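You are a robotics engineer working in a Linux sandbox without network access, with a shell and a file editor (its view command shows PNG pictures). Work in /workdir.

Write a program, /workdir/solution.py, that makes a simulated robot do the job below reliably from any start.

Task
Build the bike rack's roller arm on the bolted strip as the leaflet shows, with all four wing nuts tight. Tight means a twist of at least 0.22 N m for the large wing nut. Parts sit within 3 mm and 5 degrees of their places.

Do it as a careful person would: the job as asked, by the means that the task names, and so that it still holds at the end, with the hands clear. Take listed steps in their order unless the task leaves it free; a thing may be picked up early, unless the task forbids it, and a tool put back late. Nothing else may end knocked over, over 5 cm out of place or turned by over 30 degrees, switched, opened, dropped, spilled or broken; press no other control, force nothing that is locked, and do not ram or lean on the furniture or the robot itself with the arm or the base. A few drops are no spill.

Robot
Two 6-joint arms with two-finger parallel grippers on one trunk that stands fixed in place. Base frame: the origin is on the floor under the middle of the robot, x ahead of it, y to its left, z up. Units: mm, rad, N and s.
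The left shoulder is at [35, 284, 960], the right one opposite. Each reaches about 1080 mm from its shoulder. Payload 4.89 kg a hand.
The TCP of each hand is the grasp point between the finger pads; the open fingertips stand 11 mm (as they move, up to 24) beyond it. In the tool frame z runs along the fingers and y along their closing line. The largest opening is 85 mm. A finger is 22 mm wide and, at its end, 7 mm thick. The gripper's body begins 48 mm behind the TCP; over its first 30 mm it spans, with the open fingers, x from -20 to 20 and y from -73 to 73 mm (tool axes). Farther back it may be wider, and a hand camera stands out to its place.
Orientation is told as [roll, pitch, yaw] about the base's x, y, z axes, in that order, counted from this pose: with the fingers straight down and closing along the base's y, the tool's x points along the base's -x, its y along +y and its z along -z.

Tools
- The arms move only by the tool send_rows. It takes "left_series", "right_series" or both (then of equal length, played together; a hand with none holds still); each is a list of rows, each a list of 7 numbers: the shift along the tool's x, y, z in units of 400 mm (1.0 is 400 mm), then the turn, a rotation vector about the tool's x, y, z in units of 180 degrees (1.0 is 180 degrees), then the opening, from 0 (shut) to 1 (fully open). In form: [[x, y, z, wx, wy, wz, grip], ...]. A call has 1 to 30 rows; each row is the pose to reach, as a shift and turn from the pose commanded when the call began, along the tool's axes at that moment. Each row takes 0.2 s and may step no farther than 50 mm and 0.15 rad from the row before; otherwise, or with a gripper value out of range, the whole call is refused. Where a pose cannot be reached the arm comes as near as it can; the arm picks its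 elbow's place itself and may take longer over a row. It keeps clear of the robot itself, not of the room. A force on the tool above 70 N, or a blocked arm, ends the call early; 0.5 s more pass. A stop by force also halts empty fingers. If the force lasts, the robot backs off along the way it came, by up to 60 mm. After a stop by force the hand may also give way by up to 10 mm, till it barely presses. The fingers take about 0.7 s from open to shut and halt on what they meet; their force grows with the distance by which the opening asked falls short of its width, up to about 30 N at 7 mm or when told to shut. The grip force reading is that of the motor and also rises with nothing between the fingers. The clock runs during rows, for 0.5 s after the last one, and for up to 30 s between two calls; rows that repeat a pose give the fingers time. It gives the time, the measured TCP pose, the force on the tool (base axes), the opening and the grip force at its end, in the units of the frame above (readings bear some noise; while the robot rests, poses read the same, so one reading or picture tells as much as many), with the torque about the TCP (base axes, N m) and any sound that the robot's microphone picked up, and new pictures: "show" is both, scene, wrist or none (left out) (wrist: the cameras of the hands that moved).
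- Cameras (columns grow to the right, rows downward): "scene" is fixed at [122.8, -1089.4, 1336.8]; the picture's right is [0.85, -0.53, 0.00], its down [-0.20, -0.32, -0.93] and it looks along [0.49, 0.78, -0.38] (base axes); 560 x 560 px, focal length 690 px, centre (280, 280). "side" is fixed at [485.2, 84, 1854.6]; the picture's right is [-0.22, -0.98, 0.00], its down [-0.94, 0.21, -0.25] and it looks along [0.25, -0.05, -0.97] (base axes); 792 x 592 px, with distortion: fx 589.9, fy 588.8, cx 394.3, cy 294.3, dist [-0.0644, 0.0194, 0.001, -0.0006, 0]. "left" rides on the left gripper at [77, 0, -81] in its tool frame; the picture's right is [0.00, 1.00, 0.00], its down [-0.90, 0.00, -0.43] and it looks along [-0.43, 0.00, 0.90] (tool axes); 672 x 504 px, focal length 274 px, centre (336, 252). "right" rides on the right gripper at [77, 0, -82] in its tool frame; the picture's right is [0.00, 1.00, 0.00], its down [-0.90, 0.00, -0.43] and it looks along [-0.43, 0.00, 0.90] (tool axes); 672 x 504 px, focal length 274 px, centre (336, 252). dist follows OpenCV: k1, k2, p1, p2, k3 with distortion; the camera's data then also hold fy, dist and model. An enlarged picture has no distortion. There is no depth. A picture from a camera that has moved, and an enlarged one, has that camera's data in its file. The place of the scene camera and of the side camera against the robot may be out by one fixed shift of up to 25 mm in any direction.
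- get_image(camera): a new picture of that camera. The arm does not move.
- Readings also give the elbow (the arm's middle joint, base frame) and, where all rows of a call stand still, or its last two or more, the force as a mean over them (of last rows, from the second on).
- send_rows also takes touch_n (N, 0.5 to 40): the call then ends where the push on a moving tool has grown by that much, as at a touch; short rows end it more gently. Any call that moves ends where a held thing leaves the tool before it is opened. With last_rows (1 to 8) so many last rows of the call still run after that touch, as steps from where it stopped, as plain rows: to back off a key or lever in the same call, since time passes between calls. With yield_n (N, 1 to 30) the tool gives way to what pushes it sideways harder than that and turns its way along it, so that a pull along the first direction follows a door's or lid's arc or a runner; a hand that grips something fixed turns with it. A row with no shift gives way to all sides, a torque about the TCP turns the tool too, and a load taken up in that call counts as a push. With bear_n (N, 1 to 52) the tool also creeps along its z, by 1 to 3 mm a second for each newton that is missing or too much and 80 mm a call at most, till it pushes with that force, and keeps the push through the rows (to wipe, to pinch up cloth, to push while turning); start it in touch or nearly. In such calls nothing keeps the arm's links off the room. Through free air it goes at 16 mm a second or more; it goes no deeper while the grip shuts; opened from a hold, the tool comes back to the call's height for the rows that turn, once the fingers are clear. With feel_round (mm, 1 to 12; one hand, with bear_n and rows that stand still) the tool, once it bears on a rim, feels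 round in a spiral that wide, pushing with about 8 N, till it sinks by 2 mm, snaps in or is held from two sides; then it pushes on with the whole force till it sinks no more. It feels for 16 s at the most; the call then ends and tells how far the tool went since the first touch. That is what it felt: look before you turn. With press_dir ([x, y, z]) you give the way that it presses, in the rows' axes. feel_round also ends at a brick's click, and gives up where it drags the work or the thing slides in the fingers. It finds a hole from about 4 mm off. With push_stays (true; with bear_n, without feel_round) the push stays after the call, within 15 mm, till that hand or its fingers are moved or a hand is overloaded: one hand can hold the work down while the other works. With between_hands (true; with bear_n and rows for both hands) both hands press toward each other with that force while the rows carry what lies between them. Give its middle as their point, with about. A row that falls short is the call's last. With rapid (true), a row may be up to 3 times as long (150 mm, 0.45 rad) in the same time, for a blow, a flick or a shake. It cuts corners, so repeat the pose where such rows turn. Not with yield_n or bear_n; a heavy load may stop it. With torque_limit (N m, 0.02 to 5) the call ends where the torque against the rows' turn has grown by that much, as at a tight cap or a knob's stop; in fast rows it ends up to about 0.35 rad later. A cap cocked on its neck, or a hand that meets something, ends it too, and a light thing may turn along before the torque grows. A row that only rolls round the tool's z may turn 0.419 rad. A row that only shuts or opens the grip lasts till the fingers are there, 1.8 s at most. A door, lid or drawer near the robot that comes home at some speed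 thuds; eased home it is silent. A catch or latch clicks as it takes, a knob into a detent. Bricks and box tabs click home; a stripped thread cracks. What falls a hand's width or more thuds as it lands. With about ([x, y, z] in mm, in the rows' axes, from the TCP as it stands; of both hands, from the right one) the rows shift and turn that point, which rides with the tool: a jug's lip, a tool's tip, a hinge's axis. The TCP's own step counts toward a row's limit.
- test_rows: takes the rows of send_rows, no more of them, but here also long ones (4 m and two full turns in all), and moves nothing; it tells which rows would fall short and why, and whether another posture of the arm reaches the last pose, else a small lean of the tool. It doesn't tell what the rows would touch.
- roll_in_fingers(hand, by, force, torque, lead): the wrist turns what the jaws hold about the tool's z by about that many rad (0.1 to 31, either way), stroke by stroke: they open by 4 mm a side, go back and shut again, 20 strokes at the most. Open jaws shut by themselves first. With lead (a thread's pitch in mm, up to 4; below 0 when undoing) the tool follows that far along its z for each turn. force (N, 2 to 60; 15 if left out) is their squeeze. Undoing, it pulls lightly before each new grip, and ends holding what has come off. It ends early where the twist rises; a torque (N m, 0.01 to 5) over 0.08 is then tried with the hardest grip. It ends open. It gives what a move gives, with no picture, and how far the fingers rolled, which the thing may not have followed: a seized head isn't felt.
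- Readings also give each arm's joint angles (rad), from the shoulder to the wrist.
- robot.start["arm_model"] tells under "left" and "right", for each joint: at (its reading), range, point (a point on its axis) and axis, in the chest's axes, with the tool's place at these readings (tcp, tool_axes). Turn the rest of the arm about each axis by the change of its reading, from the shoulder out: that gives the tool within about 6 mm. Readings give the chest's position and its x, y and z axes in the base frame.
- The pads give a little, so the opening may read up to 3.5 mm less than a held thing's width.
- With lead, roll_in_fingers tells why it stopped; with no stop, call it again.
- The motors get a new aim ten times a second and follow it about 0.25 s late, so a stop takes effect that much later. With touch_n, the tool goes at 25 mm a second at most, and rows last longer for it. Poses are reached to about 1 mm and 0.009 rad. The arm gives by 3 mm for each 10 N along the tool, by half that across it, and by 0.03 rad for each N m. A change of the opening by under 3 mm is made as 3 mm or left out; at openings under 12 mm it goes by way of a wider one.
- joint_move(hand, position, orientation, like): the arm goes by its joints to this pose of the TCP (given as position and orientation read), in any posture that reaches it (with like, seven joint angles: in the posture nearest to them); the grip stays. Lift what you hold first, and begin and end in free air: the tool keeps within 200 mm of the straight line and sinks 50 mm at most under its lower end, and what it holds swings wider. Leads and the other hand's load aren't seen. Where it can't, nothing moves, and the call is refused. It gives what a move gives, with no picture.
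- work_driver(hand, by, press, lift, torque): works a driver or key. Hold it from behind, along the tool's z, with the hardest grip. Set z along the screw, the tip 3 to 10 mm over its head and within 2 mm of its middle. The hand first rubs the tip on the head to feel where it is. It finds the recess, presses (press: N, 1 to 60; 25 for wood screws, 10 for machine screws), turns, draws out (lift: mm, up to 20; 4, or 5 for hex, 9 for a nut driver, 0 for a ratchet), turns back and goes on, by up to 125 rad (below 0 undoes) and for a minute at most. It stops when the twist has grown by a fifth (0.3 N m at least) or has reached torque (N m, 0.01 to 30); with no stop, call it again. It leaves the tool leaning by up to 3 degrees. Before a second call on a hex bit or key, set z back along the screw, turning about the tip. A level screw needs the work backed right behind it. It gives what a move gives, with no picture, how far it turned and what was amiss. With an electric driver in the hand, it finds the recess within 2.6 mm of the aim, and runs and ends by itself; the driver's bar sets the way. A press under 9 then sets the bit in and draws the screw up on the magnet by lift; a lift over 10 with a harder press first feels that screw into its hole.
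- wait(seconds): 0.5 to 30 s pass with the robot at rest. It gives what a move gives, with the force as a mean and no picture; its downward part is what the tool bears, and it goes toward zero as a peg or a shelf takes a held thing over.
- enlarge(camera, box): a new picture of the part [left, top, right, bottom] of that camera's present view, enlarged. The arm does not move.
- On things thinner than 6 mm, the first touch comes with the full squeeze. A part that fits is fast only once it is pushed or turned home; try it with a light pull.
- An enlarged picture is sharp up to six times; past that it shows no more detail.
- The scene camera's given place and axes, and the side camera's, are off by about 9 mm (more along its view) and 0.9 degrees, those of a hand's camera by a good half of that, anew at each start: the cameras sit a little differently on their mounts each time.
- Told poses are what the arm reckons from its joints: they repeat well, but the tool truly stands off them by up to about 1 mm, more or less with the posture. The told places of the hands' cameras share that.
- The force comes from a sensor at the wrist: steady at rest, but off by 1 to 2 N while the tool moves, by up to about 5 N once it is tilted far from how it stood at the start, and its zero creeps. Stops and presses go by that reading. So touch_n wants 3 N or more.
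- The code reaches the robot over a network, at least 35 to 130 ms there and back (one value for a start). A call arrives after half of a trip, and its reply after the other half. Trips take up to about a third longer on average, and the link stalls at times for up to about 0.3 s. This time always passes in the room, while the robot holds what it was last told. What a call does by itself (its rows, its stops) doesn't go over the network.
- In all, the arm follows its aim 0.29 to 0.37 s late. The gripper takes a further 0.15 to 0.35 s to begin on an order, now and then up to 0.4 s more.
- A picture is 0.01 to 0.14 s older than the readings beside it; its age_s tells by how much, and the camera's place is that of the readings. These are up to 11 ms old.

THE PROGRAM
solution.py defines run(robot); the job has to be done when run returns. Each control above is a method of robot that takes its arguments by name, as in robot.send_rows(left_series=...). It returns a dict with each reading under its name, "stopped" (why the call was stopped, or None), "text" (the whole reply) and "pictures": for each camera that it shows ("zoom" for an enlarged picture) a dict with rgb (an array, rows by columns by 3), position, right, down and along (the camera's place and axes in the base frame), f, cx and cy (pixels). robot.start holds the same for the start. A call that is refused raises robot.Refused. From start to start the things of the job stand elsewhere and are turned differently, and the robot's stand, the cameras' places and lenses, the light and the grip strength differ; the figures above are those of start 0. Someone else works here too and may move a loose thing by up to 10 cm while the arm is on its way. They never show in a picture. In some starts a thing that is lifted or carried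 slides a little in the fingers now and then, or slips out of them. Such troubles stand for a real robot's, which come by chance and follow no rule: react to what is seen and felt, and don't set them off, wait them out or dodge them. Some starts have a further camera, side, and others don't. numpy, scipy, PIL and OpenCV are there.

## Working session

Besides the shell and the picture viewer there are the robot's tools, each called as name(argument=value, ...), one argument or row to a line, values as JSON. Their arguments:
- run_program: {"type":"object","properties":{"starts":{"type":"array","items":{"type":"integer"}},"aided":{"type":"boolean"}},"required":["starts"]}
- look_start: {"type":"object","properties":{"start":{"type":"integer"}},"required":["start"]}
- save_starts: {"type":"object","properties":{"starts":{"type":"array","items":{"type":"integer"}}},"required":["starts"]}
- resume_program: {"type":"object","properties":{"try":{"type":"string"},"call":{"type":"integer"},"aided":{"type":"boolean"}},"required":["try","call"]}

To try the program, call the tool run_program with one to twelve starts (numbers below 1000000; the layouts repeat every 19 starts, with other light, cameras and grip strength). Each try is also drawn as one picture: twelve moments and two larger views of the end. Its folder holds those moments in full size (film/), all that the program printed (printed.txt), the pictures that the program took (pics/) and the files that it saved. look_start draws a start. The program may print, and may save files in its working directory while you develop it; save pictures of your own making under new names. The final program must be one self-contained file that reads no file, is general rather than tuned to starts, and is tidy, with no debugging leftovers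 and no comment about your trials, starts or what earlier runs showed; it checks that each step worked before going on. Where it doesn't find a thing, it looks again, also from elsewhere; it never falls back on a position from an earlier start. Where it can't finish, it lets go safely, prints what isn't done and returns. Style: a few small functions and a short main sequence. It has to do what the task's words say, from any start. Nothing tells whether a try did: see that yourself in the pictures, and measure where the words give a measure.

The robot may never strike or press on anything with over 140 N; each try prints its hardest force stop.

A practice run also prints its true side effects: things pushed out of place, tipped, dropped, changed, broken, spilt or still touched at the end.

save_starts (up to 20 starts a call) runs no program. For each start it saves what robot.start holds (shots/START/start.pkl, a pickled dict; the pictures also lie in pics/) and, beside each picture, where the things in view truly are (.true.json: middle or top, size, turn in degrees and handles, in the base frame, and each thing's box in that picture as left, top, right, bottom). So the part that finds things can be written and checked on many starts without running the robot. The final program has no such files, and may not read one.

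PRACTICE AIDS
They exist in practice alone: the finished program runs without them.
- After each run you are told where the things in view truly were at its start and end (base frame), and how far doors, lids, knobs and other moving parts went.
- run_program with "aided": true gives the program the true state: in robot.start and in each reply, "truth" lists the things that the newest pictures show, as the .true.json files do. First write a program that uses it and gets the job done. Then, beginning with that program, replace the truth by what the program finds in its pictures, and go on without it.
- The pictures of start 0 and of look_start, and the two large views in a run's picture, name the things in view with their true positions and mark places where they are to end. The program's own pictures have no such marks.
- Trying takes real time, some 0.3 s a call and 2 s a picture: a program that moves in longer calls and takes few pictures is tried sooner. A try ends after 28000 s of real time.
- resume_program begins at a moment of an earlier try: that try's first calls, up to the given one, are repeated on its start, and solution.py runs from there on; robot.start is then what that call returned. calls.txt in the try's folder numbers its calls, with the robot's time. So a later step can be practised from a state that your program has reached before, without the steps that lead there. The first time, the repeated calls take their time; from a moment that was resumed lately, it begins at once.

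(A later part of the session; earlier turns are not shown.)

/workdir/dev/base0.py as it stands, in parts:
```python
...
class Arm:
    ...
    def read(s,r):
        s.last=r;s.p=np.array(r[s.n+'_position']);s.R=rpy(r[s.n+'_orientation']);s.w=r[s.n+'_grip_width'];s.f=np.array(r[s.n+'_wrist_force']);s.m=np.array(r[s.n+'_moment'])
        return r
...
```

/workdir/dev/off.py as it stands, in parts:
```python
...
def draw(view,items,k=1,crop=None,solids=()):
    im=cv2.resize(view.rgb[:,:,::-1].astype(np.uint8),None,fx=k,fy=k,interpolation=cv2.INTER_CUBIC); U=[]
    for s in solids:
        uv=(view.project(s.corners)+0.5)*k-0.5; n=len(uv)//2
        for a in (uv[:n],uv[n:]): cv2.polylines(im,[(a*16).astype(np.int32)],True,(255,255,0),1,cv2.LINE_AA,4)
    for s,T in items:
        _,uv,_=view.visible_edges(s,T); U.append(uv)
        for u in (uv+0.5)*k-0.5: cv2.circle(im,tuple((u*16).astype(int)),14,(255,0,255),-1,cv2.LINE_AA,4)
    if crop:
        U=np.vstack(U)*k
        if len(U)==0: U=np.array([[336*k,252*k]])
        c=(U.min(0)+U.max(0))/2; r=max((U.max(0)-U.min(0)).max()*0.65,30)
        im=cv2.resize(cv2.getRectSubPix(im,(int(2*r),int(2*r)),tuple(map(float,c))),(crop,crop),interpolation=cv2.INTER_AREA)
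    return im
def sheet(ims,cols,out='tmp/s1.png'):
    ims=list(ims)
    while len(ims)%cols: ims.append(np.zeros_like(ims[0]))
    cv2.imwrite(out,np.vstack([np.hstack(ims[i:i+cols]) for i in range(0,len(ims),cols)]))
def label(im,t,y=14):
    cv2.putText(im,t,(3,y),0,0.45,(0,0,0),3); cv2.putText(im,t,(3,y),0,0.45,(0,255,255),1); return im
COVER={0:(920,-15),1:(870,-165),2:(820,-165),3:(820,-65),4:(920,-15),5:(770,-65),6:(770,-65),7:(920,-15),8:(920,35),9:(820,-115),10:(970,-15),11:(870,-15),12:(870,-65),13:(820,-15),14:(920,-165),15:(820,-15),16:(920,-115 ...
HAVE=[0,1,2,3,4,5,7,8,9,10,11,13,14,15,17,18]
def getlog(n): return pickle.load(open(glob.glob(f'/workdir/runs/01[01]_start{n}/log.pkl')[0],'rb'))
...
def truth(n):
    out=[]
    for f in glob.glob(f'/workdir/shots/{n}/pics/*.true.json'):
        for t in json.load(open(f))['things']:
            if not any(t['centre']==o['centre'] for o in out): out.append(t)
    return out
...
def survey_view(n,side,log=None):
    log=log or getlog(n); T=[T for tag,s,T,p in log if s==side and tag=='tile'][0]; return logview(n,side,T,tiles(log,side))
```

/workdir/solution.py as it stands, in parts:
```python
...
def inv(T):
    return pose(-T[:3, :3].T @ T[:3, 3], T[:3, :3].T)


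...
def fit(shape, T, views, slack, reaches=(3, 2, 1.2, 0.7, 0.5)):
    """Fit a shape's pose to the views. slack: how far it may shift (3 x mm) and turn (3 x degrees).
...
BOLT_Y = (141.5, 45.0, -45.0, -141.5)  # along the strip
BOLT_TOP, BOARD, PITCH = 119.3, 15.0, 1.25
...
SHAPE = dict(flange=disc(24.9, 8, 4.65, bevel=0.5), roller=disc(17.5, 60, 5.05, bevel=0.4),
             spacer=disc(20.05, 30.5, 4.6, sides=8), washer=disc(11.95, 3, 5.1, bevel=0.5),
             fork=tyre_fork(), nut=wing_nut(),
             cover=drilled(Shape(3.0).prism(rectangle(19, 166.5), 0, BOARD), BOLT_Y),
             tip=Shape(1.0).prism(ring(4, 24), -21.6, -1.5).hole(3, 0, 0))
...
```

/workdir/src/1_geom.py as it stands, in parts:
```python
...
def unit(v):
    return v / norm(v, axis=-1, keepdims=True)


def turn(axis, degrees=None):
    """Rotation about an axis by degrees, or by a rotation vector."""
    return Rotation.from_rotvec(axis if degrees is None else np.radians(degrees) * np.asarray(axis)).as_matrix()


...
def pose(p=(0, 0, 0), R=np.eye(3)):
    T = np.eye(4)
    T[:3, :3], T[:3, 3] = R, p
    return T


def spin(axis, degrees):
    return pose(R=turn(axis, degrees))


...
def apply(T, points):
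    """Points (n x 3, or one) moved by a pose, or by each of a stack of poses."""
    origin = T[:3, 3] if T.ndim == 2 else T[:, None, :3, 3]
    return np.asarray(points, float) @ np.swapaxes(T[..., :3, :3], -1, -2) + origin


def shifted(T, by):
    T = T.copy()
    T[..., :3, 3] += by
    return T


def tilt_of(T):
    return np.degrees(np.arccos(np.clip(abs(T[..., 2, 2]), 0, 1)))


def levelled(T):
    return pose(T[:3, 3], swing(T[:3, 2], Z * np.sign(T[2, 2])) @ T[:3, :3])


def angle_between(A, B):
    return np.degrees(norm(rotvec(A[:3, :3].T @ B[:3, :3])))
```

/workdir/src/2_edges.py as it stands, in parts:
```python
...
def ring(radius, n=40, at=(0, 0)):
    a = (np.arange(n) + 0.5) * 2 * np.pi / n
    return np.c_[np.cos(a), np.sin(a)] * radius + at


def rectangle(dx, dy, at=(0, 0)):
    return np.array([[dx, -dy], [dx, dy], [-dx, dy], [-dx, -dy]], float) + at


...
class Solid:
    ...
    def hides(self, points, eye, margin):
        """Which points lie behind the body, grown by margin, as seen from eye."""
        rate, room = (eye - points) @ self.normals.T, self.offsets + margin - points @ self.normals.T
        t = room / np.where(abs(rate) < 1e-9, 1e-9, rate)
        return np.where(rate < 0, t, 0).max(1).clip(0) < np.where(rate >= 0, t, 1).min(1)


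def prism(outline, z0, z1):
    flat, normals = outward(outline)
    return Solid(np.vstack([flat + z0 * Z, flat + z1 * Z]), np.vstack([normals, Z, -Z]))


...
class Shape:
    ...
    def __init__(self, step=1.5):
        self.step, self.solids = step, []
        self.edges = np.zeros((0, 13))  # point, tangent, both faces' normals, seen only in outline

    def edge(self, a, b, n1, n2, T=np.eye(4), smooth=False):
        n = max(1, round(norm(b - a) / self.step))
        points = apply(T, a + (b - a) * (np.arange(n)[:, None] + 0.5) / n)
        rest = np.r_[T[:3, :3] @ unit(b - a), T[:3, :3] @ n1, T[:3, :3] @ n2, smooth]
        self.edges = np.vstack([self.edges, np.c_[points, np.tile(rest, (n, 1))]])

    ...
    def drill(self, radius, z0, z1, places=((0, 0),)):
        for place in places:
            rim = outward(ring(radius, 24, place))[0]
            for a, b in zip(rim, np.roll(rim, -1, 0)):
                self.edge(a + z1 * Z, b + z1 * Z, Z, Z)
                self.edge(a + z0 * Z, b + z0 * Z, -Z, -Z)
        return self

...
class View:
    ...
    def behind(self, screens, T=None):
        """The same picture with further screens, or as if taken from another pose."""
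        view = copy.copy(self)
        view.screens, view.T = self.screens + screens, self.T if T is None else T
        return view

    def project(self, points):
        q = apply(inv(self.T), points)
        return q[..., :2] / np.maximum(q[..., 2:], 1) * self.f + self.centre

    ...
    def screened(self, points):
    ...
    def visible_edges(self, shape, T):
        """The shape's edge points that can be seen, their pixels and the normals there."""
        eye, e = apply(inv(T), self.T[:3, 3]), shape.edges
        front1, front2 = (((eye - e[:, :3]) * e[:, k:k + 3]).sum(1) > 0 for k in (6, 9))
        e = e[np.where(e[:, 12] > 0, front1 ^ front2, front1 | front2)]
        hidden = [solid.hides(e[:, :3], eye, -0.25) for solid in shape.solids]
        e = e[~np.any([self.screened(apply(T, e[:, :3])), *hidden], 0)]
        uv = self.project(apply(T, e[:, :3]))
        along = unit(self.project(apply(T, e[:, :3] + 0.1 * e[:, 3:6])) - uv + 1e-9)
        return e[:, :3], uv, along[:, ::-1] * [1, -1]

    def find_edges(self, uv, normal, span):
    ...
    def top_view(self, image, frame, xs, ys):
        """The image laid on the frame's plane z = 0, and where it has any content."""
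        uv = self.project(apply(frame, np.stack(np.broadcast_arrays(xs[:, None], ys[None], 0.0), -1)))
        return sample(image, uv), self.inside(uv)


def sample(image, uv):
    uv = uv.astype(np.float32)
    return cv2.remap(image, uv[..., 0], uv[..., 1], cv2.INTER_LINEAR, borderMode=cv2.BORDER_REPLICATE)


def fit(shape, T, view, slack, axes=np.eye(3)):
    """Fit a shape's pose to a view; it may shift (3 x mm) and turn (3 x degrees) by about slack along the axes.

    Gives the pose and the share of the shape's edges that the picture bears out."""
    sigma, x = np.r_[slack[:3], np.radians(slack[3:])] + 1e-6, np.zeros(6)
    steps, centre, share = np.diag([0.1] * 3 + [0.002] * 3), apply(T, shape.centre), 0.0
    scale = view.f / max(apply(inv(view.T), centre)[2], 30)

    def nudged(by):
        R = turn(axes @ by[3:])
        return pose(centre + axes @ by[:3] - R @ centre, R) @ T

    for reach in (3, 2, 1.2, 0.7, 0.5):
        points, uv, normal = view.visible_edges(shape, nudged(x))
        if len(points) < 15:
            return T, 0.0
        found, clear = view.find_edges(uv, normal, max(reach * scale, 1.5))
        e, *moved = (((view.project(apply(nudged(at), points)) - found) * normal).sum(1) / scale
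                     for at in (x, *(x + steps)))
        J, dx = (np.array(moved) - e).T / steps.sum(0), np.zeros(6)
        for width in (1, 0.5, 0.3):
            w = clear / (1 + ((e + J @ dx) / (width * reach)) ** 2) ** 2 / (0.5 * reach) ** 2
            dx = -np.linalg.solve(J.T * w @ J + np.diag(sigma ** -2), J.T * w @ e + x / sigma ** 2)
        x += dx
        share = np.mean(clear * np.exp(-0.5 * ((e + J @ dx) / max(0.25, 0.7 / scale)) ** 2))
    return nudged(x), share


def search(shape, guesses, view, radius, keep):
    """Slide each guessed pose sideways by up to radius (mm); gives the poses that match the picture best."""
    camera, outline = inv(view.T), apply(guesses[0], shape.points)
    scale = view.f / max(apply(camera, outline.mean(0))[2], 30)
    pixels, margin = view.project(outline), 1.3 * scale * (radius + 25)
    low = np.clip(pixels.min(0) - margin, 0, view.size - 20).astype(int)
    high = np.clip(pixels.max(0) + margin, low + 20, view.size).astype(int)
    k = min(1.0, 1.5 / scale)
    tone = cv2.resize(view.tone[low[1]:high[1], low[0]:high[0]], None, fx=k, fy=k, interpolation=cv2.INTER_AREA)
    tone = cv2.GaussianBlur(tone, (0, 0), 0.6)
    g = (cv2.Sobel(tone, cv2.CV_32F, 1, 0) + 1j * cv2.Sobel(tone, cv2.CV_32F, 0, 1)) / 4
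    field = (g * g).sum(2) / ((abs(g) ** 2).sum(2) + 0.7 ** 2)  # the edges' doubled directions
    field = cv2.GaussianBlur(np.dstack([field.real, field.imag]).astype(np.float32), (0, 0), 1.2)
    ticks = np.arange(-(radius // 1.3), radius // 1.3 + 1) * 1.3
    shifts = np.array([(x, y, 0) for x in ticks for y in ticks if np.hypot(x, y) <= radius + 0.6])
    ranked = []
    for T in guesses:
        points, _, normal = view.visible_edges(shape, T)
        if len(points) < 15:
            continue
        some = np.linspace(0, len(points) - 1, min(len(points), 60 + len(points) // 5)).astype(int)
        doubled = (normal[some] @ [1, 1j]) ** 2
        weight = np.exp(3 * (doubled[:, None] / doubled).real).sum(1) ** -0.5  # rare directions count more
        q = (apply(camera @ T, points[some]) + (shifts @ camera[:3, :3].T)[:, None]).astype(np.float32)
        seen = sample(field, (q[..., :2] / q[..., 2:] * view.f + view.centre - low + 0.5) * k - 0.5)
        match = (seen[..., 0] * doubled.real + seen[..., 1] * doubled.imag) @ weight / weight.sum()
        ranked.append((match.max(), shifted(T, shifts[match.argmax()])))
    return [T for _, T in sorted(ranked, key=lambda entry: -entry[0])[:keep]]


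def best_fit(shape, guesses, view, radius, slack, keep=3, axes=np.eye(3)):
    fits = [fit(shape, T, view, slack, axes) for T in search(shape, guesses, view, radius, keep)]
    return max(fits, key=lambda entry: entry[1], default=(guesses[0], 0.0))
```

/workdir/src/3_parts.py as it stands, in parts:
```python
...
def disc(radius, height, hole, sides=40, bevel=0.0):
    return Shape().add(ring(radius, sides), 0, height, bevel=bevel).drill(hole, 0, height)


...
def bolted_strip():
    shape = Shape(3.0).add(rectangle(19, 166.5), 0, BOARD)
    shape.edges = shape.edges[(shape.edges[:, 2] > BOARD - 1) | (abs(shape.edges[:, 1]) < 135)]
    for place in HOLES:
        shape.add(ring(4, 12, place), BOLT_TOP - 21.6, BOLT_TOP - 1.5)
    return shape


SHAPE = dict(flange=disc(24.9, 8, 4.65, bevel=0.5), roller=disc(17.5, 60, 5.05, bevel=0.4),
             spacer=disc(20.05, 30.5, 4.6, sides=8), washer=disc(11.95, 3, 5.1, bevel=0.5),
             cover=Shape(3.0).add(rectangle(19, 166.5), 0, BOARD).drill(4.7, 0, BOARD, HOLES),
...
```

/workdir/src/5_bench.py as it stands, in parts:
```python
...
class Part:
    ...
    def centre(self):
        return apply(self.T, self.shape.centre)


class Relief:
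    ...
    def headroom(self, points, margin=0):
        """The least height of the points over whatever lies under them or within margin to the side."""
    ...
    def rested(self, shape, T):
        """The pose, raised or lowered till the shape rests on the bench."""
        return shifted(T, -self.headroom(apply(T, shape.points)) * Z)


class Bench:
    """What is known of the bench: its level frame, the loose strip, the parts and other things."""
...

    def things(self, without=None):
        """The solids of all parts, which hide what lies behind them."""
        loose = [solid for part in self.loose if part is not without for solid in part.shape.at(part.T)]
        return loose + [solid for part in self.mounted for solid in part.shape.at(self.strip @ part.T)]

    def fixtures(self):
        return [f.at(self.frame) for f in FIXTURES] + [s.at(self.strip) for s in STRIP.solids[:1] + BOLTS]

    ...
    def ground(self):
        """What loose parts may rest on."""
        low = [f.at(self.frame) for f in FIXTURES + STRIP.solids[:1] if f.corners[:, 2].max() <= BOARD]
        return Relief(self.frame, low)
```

View /workdir/tmp/s1.png

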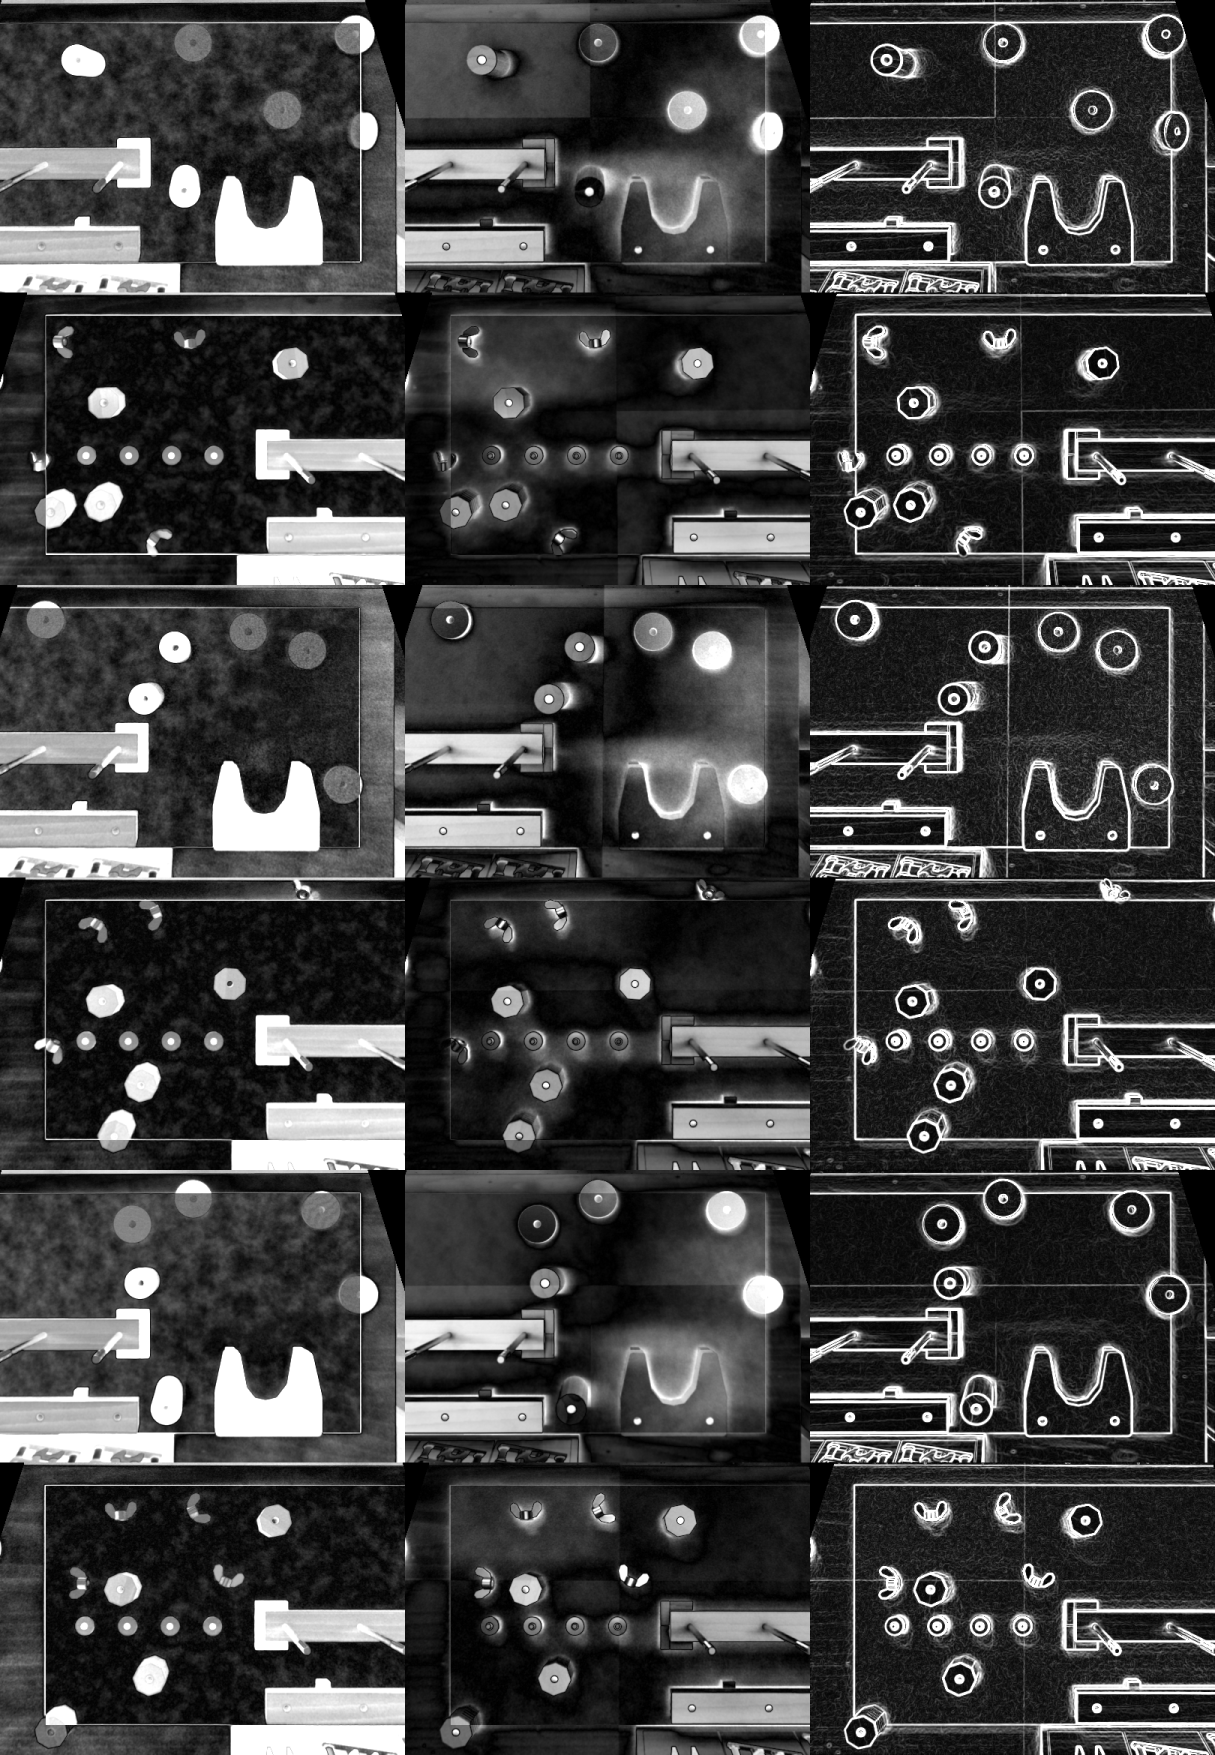

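```bash
cd /workdir; cat > src/6_find.py <<'E'
# ---------------------------------------------------------------- finding parts

SEEN = 0.42  # the share of a part's edges that a picture has to bear out
STEADY, LOOSE = [3, 3, 0.7, 1, 1, 10], [3, 3, 2, 8, 8, 10]  # slack for a part that lies flat, or anyhow


@lru_cache(None)
def attitudes(kind, anyhow):
    """The ways a kind of part may be turned: as it rests on the flat, or anyhow."""
    step = dict(spacer=11.25, nut=15, fork=4, cover=1.5).get(kind, 360)
    spins = np.arange(0, 360 / SPINS[kind] if step < 360 else 1, step)
    if kind in ("fork", "cover"):
        return [turn(Z, a) for a in spins]
    if anyhow:
        return [turn(Z, a) @ turn(Y, tilt) @ turn(Z, b) for tilt in range(10, 180 if kind == "nut" else 90, 16)
                for a in np.linspace(0, 360, round(22 * np.sin(np.radians(tilt))) + 2)[1:] for b in spins]
    lying = [turn(Z, a) @ turn(Y, 90) for a in range(0, 360 if kind == "nut" else 180, 10)]
    return [turn(Z, a) for a in spins] + lying * (kind in ("roller", "spacer", "nut"))


def guesses_at(bench, kind, eye, spot, anyhow):
    """Poses in which a part resting on the bench would be seen in front of the spot."""
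    shape, ray = SHAPE[kind], (spot - eye) / (spot - eye)[2]
    anchors = [(*hole, BOARD) for hole in dict(fork=HOLES[1:3], cover=HOLES).get(kind, [])] or [shape.centre]
    guesses = []
    for R, anchor in itertools.product(attitudes(kind, anyhow), anchors):
        T = pose(spot - R @ anchor, R)
        guesses.append(shifted(T, -bench.ground.headroom(apply(T, shape.points)) * ray))
    return guesses


def refit(bench, part, view, radius):
    """Fit a loose part anew within radius of where it was; gives the pose and its share."""
    shape, view = part.shape, view.behind(bench.things(part) + bench.fixtures()[-len(BOLTS):])
    yaws = dict(spacer=(0, -12, 12), nut=(0, -12, 12), fork=(0, -4, 4), cover=(0, -1.5, 1.5)).get(part.kind, (0,))
    about = pose(part.centre)
    guesses = [about @ spin(Z, a) @ inv(about) @ part.T for a in yaws]
    T, share = best_fit(shape, guesses, view, radius, LOOSE)
    stable = [spin(Z, 0)] + [spin(Y, 90)] * (part.kind == "nut")
    for flat in (levelled(T @ S) @ inv(S) for S in stable):
        if angle_between(flat, T) < 7:
            flat = bench.ground.rested(shape, shifted(flat, apply(T, shape.centre) - apply(flat, shape.centre)))
            flat, its_share = fit(shape, flat, view, STEADY)
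            if its_share > 0.92 * share:
                return flat, its_share
    return T, share


def identify(bench, view, spot, kinds):
    """The part that is seen in front of a spot of the mat's plane, or None."""
    best, most = None, SEEN
    for anyhow in (False, True):
        for kind in kinds:
            guesses = guesses_at(bench, kind, view.T[:3, 3], spot, anyhow)
            radius = 12 + 0.7 * SHAPE[kind].centre[2]
            slack = LOOSE if anyhow else STEADY
            T, share = best_fit(SHAPE[kind], guesses, view, radius, slack, keep=10 if anyhow else 3)
            if share > most:
                best, most = Part(kind, T), share
        if most > SEEN + 0.2:
            break
    if best:
        best.share = most
    return best


class EdgeMap:
    """The edges on the bench that nothing known accounts for, seen from above."""
    XS, YS = np.arange(-235, 270, 1.0), np.arange(-640, 640, 1.0)

    def __init__(self, view, frame):
        self.frame, self.eye = frame, apply(inv(frame), view.T[:3, 3])
        top, seen = view.top_view(np.log(cv2.GaussianBlur(view.light, (0, 0), 1) + 0.004), frame, self.XS, self.YS)
        g = (cv2.Sobel(top, cv2.CV_32F, 1, 0) + 1j * cv2.Sobel(top, cv2.CV_32F, 0, 1)) / 8
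        energy = (abs(g) ** 2).mean(2) + 1e-9
        self.direction = (g * g).mean(2) / energy
        self.strength = np.clip((np.sqrt(energy) - 0.1) / 0.15, 0, 1) * seen
        self.strength[(self.XS[:, None] > LEAFLET_FOOT - 3) & (abs(self.YS) < 260)] = 0
        for z in (0, TABLE):
            rim = self.pixels(apply(frame, box(MAT_X, MAT_Y, (z, z)).corners))
            cv2.polylines(self.strength, [rim], True, 0, 5)

    def pixels(self, points):
        rays = apply(inv(self.frame), points) - self.eye
        flat = self.eye + rays * (self.eye[2] / np.maximum(-rays[:, 2:], 20))
        return cv2.convexHull(np.rint(flat[:, 1::-1] - [self.YS[0], self.XS[0]]).astype(np.int32))

    def erase(self, solids):
        for outline in (self.pixels(solid.corners) for solid in solids):
            cv2.fillConvexPoly(self.strength, outline, 0)
            cv2.polylines(self.strength, [outline], True, 0, 10)

    def busiest(self):
        """The spot with the most edges of all directions around it, and their amount."""
        def near(values):
            return cv2.GaussianBlur(cv2.resize(values, None, fx=1 / 3, fy=1 / 3, interpolation=cv2.INTER_AREA), (0, 0), 3.5)

        aligned = self.strength * self.direction
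        amount = near(self.strength) - np.hypot(near(aligned.real.copy()), near(aligned.imag.copy()))
        i, j = np.unravel_index(amount.argmax(), amount.shape)
        return apply(self.frame, [self.XS[3 * i + 1], self.YS[3 * j + 1], 0]), amount[i, j]


def take_stock(bench, view):
    """Bring the list of loose parts, and of other things in the way, up to date with a view."""
    for part in list(bench.loose):
        if view.behind(bench.things(part)).screened(apply(part.T, part.shape.points)).mean() < 0.4:
            part.T, share = refit(bench, part, view, 5)
            part.share = share
            if share < SEEN:
                bench.loose.remove(part)
    bench.clutter = [thing for thing in bench.clutter if view.screened(thing.centre[None])[0]]
    edges = EdgeMap(view, bench.frame)
    edges.erase(bench.fixtures() + bench.things() + view.screens)
    for _ in range(30):
        spot, amount = edges.busiest()
        if amount < 0.03:
            break
        kinds = [kind for kind in SHAPE if bench.lacks(kind)]
        t0 = time.time()
        part = identify(bench, view.behind(bench.things()), spot, kinds)
        LOG.append((apply(inv(bench.frame), spot)[:2].round(), round(amount, 3), part and part.kind, part and round(part.share, 2), round(time.time() - t0, 1)))
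        unknown = prism(ring(16, 12), 0, 45).at(pose(spot))
        if part:
            bench.loose.append(part)
        else:
            bench.clutter.append(unknown)
        edges.erase(part.shape.at(part.T) if part else [unknown])


E
python3 - <<'E'
s=open('src/5_bench.py').read()
s=s.replace('''    def things(self, without=None):''','''    def lacks(self, kind):
        needed = sum(len(places) for name, places, _ in LEAFLET if name == kind)
        return sum(part.kind == kind for part in self.loose + self.mounted) < needed

    def things(self, without=None):''')
open('src/5_bench.py','w').write(s)
E
cat > dev/f3.py <<'E'
exec(open('dev/off.py').read())
BOTH=bolted_strip().add(rectangle(19,166.5,(100,0)),12,27).drill(4.7,12,27,[(100,y) for y in BOLT_Y])
for n in map(int,sys.argv[1:]):
  log=getlog(n); bench=None; t0=time.time(); LOG=[]
  for side in ('left','right'):
    v=survey_view(n,side,log); B=pose([COVER[n][0]-100,COVER[n][1],752])
    T,s=best_fit(BOTH,[B],v,6,[3,3,3,.3,.3,1])
    v.T=shifted(v.T,B[:3,3]-T[:3,3])
    if bench is None:
        bench=Bench(B); bench.loose=[Part(k,B@pose(p)) for k,p in RESTS]
    take_stock(bench,v)
  print(n,round(time.time()-t0,1),[k for k in SHAPE if bench.lacks(k)],' '.join(f'{p.kind[:2]}{p.share:.2f}'+(f'/{tilt_of(p.T):.0f}' if 3<tilt_of(p.T)<87 else '') for p in bench.loose))
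  print('    ',[l[1] for l in LOG if l[2]][-3:],[(tuple(map(int,l[0])),float(l[1]),l[4]) for l in LOG if not l[2]])
  pickle.dump([(p.kind,p.T) for p in bench.loose],open(f'tmp/stock{n}.pkl','wb'))
E
OMP_NUM_THREADS=1 python3 dev/f3.py 5 11 17
```

```text
5 87.8 [] co0.82 fo0.74 wa0.55/10 wa0.56/9 wa0.55/8 wa0.52/7 ro0.59/9 ro0.61/10 fl0.83/10 fl0.65 sp0.60/76 sp0.66 fl0.71 fl0.71 sp0.85/74 nu0.51/42 sp0.63/80 nu0.69 nu0.69 nu0.65/81
     [np.float32(0.337), np.float32(0.274), np.float32(0.269)] [((-60, 177), 0.10300000011920929, 7.7), ((-30, 243), 0.05000000074505806, 6.7), ((-150, -423), 0.2329999953508377, 0.0), ((-162, -111), 0.2280000001192093, 0.0), ((-81, -438), 0.22100000083446503, 0.0), ((150, -357), 0.20399999618530273, 0.0), ((168, -591), 0.16899999976158142, 0.0), ((81, -555), 0.16699999570846558, 0.0), ((-66, -108), 0.1340000033378601, 0.0), ((54, -558), 0.13300000131130219, 0.0), ((126, -573), 0.12200000137090683, 0.0), ((-159, -132), 0.0949999988079071, 0.0), ((-144, -402), 0.08799999952316284, 0.0), ((-87, -417), 0.0689999982714653, 0.0), ((-234, -93), 0.03799999877810478, 0.0), ((-234, -159), 0.03400000184774399, 0.0), ((-93, -519), 0.03400000184774399, 0.0)]
11 108.2 ['flange'] co0.81 fo0.71 wa0.55/10 wa0.57/9 wa0.56/7 wa0.54/7 ro0.45 ro0.74 fl0.81/12 fl0.61/29 fl0.75/12 sp0.62/76 sp0.52/57 nu0.67 nu0.69 nu0.58 sp0.75 sp0.80 nu0.46/53
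     [np.float32(0.245), np.float32(0.244), np.float32(0.146)] [((-156, 435), 0.07800000160932541, 8.8), ((-189, 456), 0.03099999949336052, 8.9), ((-120, -132), 0.24300000071525574, 7.4), ((78, -555), 0.15199999511241913, 7.4), ((12, -471), 0.1420000046491623, 0.2), ((51, -558), 0.12800000607967377, 0.2), ((66, -435), 0.12300000339746475, 0.2), ((126, -573), 0.1120000034570694, 0.2), ((-117, -150), 0.09200000017881393, 0.2)]
17 103.2 [] co0.81 fo0.74 wa0.57/9 wa0.57/8 wa0.57/8 wa0.55/7 ro0.60/7 ro0.61/9 fl0.64 fl0.66 fl0.68 fl0.67 sp0.60/76 sp0.60/59 sp0.63 nu0.67 nu0.60 nu0.58/46 sp0.76 nu0.50
     [np.float32(0.263), np.float32(0.255), np.float32(0.2)] [((-72, 198), 0.09600000083446503, 7.1), ((-117, 237), 0.07699999958276749, 7.3), ((-48, -381), 0.24799999594688416, 6.8), ((-72, -216), 0.2370000034570694, 7.0), ((165, -591), 0.17800000309944153, 0.0), ((78, -555), 0.17599999904632568, 0.0), ((51, -558), 0.13600000739097595, 0.0), ((126, -573), 0.12200000137090683, 0.0), ((114, -360), 0.12099999934434891, 0.0), ((-63, -363), 0.09200000017881393, 0.0), ((-90, -213), 0.057999998331069946, 0.0), ((-93, -519), 0.03099999949336052, 0.0)]
```

```bash
cd /workdir; cat > dev/f4.py <<'E'
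exec(open('dev/off.py').read())
BOTH=bolted_strip().add(rectangle(19,166.5,(100,0)),12,27).drill(4.7,12,27,[(100,y) for y in BOLT_Y])
ims=[]
for n in (5,17):
  log=getlog(n); V={}
  for side in ('left','right'):
    v=survey_view(n,side,log); B=pose([COVER[n][0]-100,COVER[n][1],752])
    T,s=best_fit(BOTH,[B],v,6,[3,3,3,.3,.3,1]); v.T=shifted(v.T,B[:3,3]-T[:3,3]); V[side]=v
  for t in truth(n):
    k=t['name'].split()[1]
    if k not in SHAPE or k in('fork',) or t['tilt']>3: continue
    v=V['left' if t['centre'][1]>B[1,3]+30 else 'right']
    T=pose([*t['centre'][:2],t['foot_top_z'][0]],turn(Z,t['yaw']))
    t0=time.time(); T2,s=fit(SHAPE[k],T,v,STEADY); t1=time.time()-t0
    ims.append(label(draw(v,[(SHAPE[k],T2)],3,220),f'{k} {s:.2f} {(T2-T)[:3,3].round(1)}'))
print(t1)
sheet(ims,7)
E
OMP_NUM_THREADS=1 python3 dev/f4.py
```

```text
0.003867626190185547
```

View /workdir/tmp/s1.png

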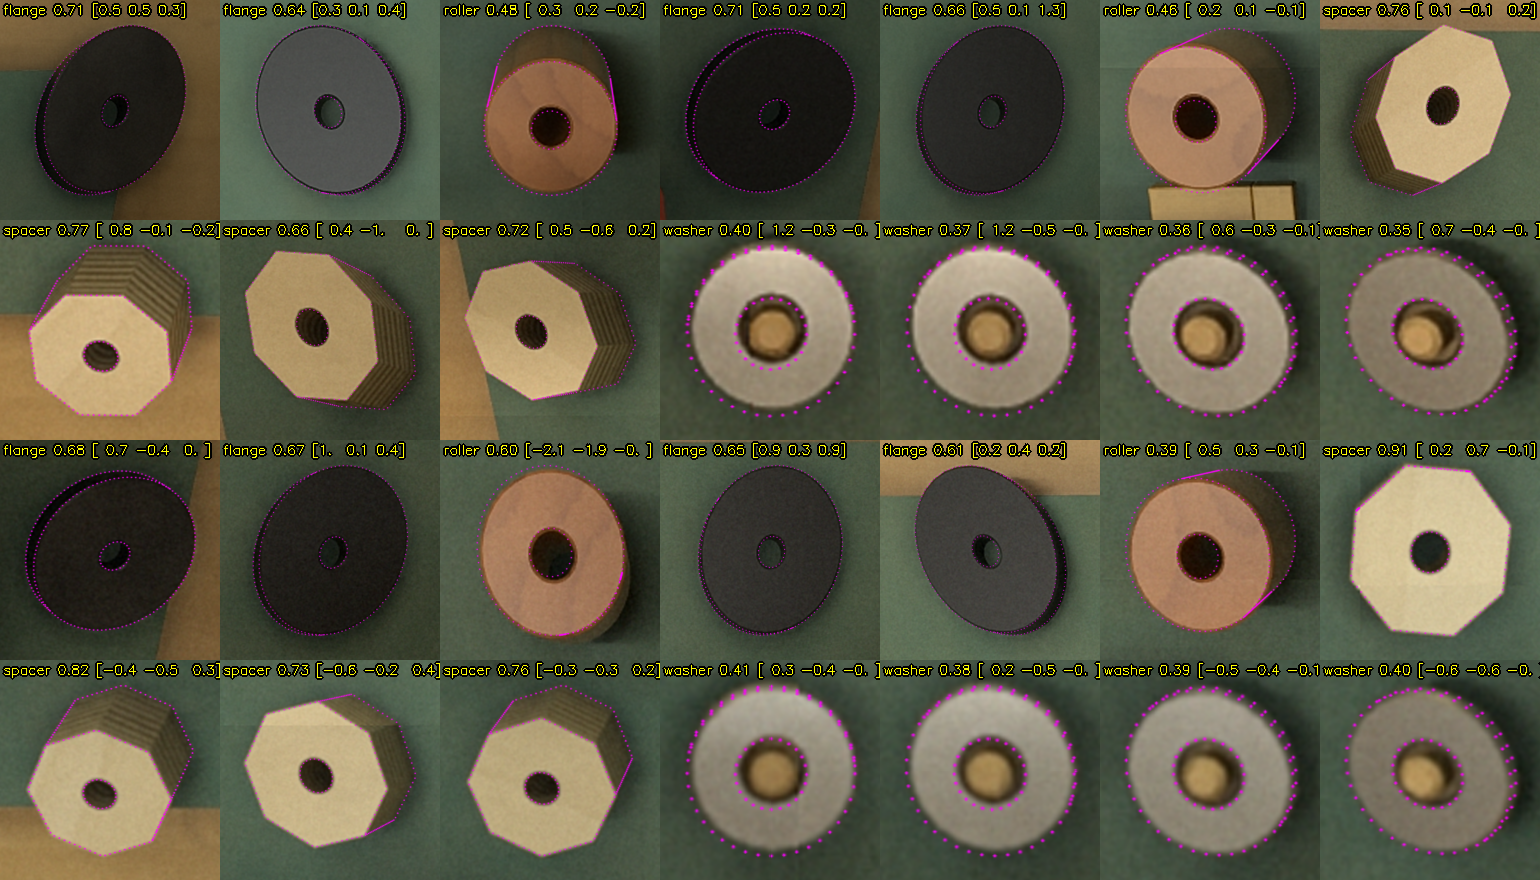

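```bash
cd /workdir; python3 - <<'E'
s=open('src/2_edges.py').read()
s=s.replace('''        """The shape's edge points that can be seen, their pixels and the normals there."""''','''        """The shape's edge points that can be seen: the points, their pixels, normals and weights.

        The weights add up to 1 if nothing stands in the way."""''')
s=s.replace('''        hidden = [solid.hides(e[:, :3], eye, -0.25) for solid in shape.solids]
        e = e[~np.any([self.screened(apply(T, e[:, :3])), *hidden], 0)]
        uv = self.project(apply(T, e[:, :3]))
        along = unit(self.project(apply(T, e[:, :3] + 0.1 * e[:, 3:6])) - uv + 1e-9)
        return e[:, :3], uv, along[:, ::-1] * [1, -1]
''','''        if len(shape.solids) > 1:
            e = e[~np.any([solid.hides(e[:, :3], eye, -0.25) for solid in shape.solids], 0)]
        points = apply(T, e[:, :3])
        uv, seen = self.project(points), ~self.screened(points)
        along = self.project(apply(T, e[:, :3] + 0.1 * e[:, 3:6])) - uv + 1e-9
        length = norm(along, axis=1)
        return e[seen, :3], uv[seen], unit(along[seen, ::-1]) * [1, -1], length[seen] / length.sum()
''')
s=s.replace("self.edges = np.zeros((0, 13))  # point, tangent,","self.edges = np.zeros((0, 13))  # point, stretch of edge,")
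s=s.replace("T[:3, :3] @ unit(b - a), T","T[:3, :3] @ (b - a) / n, T")
s=s.replace("points, uv, normal = view.visible_edges(shape, nudged(x))","points, uv, normal, weight = view.visible_edges(shape, nudged(x))")
s=s.replace("w = clear / (1 +","w = clear * weight / weight.mean() / (1 +")
s=s.replace("        share = np.mean(clear * np.exp(-0.5 * ((e + J @ dx) / max(0.25, 0.7 / scale)) ** 2))","        share = weight @ (clear * np.exp(-0.5 * ((e + J @ dx) / max(0.35, 0.9 / scale)) ** 2)) / max(weight.sum(), least)")
s=s.replace("def fit(shape, T, view, slack, axes=np.eye(3)):","def fit(shape, T, view, slack, axes=np.eye(3), least=0.0):")
s=s.replace('''    Gives the pose and the share of the shape's edges that the picture bears out."""''','''    Gives the pose and the share of the edges in view (of at least so much of all) that the picture bears out."""''')
s=s.replace("k = min(1.0, 1.5 / scale)","step = 1.3 if radius < 12 else 2.0\n    k = min(1.0, 2 / step / scale)")
s=s.replace("ticks = np.arange(-(radius // 1.3), radius // 1.3 + 1) * 1.3","ticks = np.arange(-(radius // step), radius // step + 1) * step")
s=s.replace("points, _, normal = view.visible_edges(shape, T)","points, _, normal, length = view.visible_edges(shape, T)")
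s=s.replace("some = np.linspace(0, len(points) - 1, min(len(points), 60 + len(points) // 5)).astype(int)","some = np.searchsorted(length.cumsum(), np.linspace(0.005, 0.995, 50 + len(points) // 8) * length.sum())")
s=s.replace('''def best_fit(shape, guesses, view, radius, slack, keep=3, axes=np.eye(3)):
    fits = [fit(shape, T, view, slack, axes) for''','''def best_fit(shape, guesses, view, radius, slack, keep=3, **options):
    fits = [fit(shape, T, view, slack, **options) for''')
open('src/2_edges.py','w').write(s)
s=open('src/3_parts.py').read()
s=s.replace("washer=disc(11.95, 3, 5.1, bevel=0.5)","washer=disc(11.55, 3, 5.1, bevel=0.2)")
open('src/3_parts.py','w').write(s)
s=open('dev/off.py').read()
s=s.replace("_,uv,_=view","_,uv,_,_=view")
open('dev/off.py','w').write(s)
E
OMP_NUM_THREADS=1 python3 dev/f4.py; python3 - <<'E'
import cv2
im=cv2.imread('/workdir/tmp/s1.png'); cv2.imwrite('/workdir/tmp/s1.png',cv2.resize(im,None,fx=.8,fy=.8,interpolation=cv2.INTER_AREA))
E
```

```text
0.003724336624145508
```

View /workdir/tmp/s1.png

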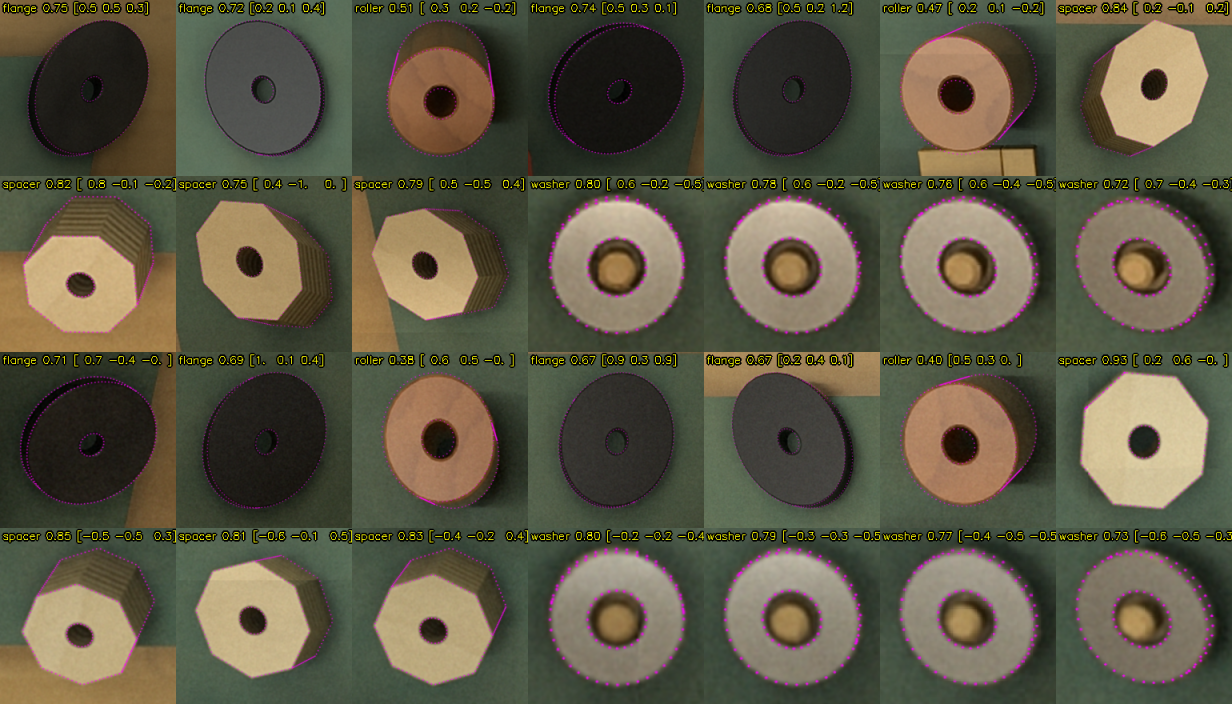

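```bash
cd /workdir; cat > dev/f5.py <<'E'
exec(open('dev/off.py').read())
BOTH=bolted_strip().add(rectangle(19,166.5,(100,0)),12,27).drill(4.7,12,27,[(100,y) for y in BOLT_Y])
prof={}
for n in HAVE[::2]:
  log=getlog(n); V={}
  for side in ('left','right'):
    v=survey_view(n,side,log); B=pose([COVER[n][0]-100,COVER[n][1],752])
    T,s=best_fit(BOTH,[B],v,6,[3,3,3,.3,.3,1]); v.T=shifted(v.T,B[:3,3]-T[:3,3]); V[side]=v
  for t in truth(n):
    k=t['name'].split()[1]
    if k not in ('roller','flange','washer') or t['tilt']>3: continue
    v=V['left' if t['centre'][1]>B[1,3]+30 else 'right']
    T=pose([*t['centre'][:2],t['foot_top_z'][0]]); H=dict(roller=60,flange=8,washer=3)[k]; R=dict(roller=17.5,flange=25,washer=12)[k]
    T,s=fit(SHAPE[k],T,v,[3,3,.01,.01,.01,1])
    if s<.3: continue
    rs=np.arange(3,R+2.5,.1); a=np.radians(np.arange(0,360,6.))
    P=apply(T,np.stack([rs[None]*np.cos(a)[:,None],rs[None]*np.sin(a)[:,None],np.full((len(a),len(rs)),H)],-1))
    L=sample(v.light,v.project(P)); eye=apply(inv(T),v.T[:3,3]); far=np.cos(a)*eye[0]+np.sin(a)*eye[1]<0
    g=norm(np.gradient(L,axis=1)*(L.mean(1,keepdims=True)+.003)**-.77,axis=2)
    prof.setdefault(k,[]).append((g[far].mean(0),g[~far].mean(0),rs))
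for k,p in prof.items():
  rs=p[0][2]
  for i,name in enumerate(('far','near')):
    g=np.mean([q[i] for q in p],0); pk=[j for j in range(1,len(g)-1) if g[j]>g[j-1] and g[j]>g[j+1] and g[j]>.2*g.max()]
    print(k,len(p),name,[(round(rs[j],1),round(float(g[j]),3)) for j in pk])
E
OMP_NUM_THREADS=1 python3 dev/f5.py; ls runs/00[3-7]*/pics | head -60
```

```text
flange 28 far [(np.float64(5.2), 0.038), (np.float64(24.7), 0.153)]
flange 28 near [(np.float64(5.3), 0.044), (np.float64(24.3), 0.042), (np.float64(25.0), 0.048), (np.float64(26.6), 0.034)]
roller 16 far [(np.float64(5.2), 0.089), (np.float64(6.0), 0.071), (np.float64(17.0), 0.072)]
roller 16 near [(np.float64(5.6), 0.103), (np.float64(16.6), 0.07), (np.float64(17.4), 0.075)]
washer 32 far [(np.float64(3.3), 0.093), (np.float64(5.0), 0.132), (np.float64(11.2), 0.114)]
washer 32 near [(np.float64(5.1), 0.138), (np.float64(11.4), 0.135)]
runs/003_start5/pics:
000_left.json
000_left.png
000_right.json
000_right.png
000_scene.json
000_scene.png
000_side.json
000_side.png
003_left.json
003_left.png
004_zoom.json
004_zoom.png
005_zoom.json
005_zoom.png
006_zoom.json
006_zoom.png
009_left.json
009_left.png
010_zoom.json
010_zoom.png
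012_left.json
012_left.png
013_zoom.json
013_zoom.png
017_right.json
017_right.png
018_zoom.json
018_zoom.png
019_zoom.json
019_zoom.png
021_right.json
021_right.png
022_zoom.json
022_zoom.png
023_zoom.json
023_zoom.png
027_right.json
027_right.png
028_zoom.json
028_zoom.png

runs/004_start5/pics:
000_left.json
000_left.png
000_right.json
000_right.png
000_scene.json
000_scene.png
000_side.json
000_side.png
003_left.json
003_left.png
004_zoom.json
004_zoom.png
007_left.json
007_left.png
008_zoom.json
008_zoom.png
010_left.json
```

```bash
cd /workdir; cat > dev/f6.py <<'E'
exec(open('dev/off.py').read())
BOTH=bolted_strip().add(rectangle(19,166.5,(100,0)),12,27).drill(4.7,12,27,[(100,y) for y in BOLT_Y])
M=dict(roller=[SHAPE['roller'],disc(17.5,60,5.8,bevel=.8).drill(16.7,0,60),disc(17.5,60,5.8,bevel=.8).drill(16.7,0,60).drill(5,.8,59.2),disc(17.2,60,5.5,bevel=.4),disc(16.9,60,5.6,bevel=.1)],
 flange=[SHAPE['flange'],disc(24.9,8,5.1,bevel=.5),disc(25,8,4.75,bevel=.8)],washer=[SHAPE['washer'],disc(11.35,3,5.05),disc(11.4,3,5.05,bevel=.1)])
res={}
for n in HAVE[::2]:
  log=getlog(n); V={}
  for side in ('left','right'):
    v=survey_view(n,side,log); B=pose([COVER[n][0]-100,COVER[n][1],752])
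    T,s=best_fit(BOTH,[B],v,6,[3,3,3,.3,.3,1]); v.T=shifted(v.T,B[:3,3]-T[:3,3]); V[side]=v
  for t in truth(n):
    k=t['name'].split()[1]
    if k not in M or t['tilt']>3: continue
    v=V['left' if t['centre'][1]>B[1,3]+30 else 'right']
    T=pose([*t['centre'][:2],t['foot_top_z'][0]])
    res.setdefault(k,[]).append([fit(m,T,v,STEADY)[1] for m in M[k]])
for k,r in res.items(): print(k,np.mean(r,0),np.min(r,0))
E
OMP_NUM_THREADS=1 python3 dev/f6.py
```

```text
flange [0.7  0.71 0.7 ] [0.6  0.62 0.61]
roller [0.5  0.57 0.54 0.69 0.79] [0.37 0.47 0.42 0.58 0.54]
washer [0.77 0.83 0.83] [0.69 0.73 0.74]
```

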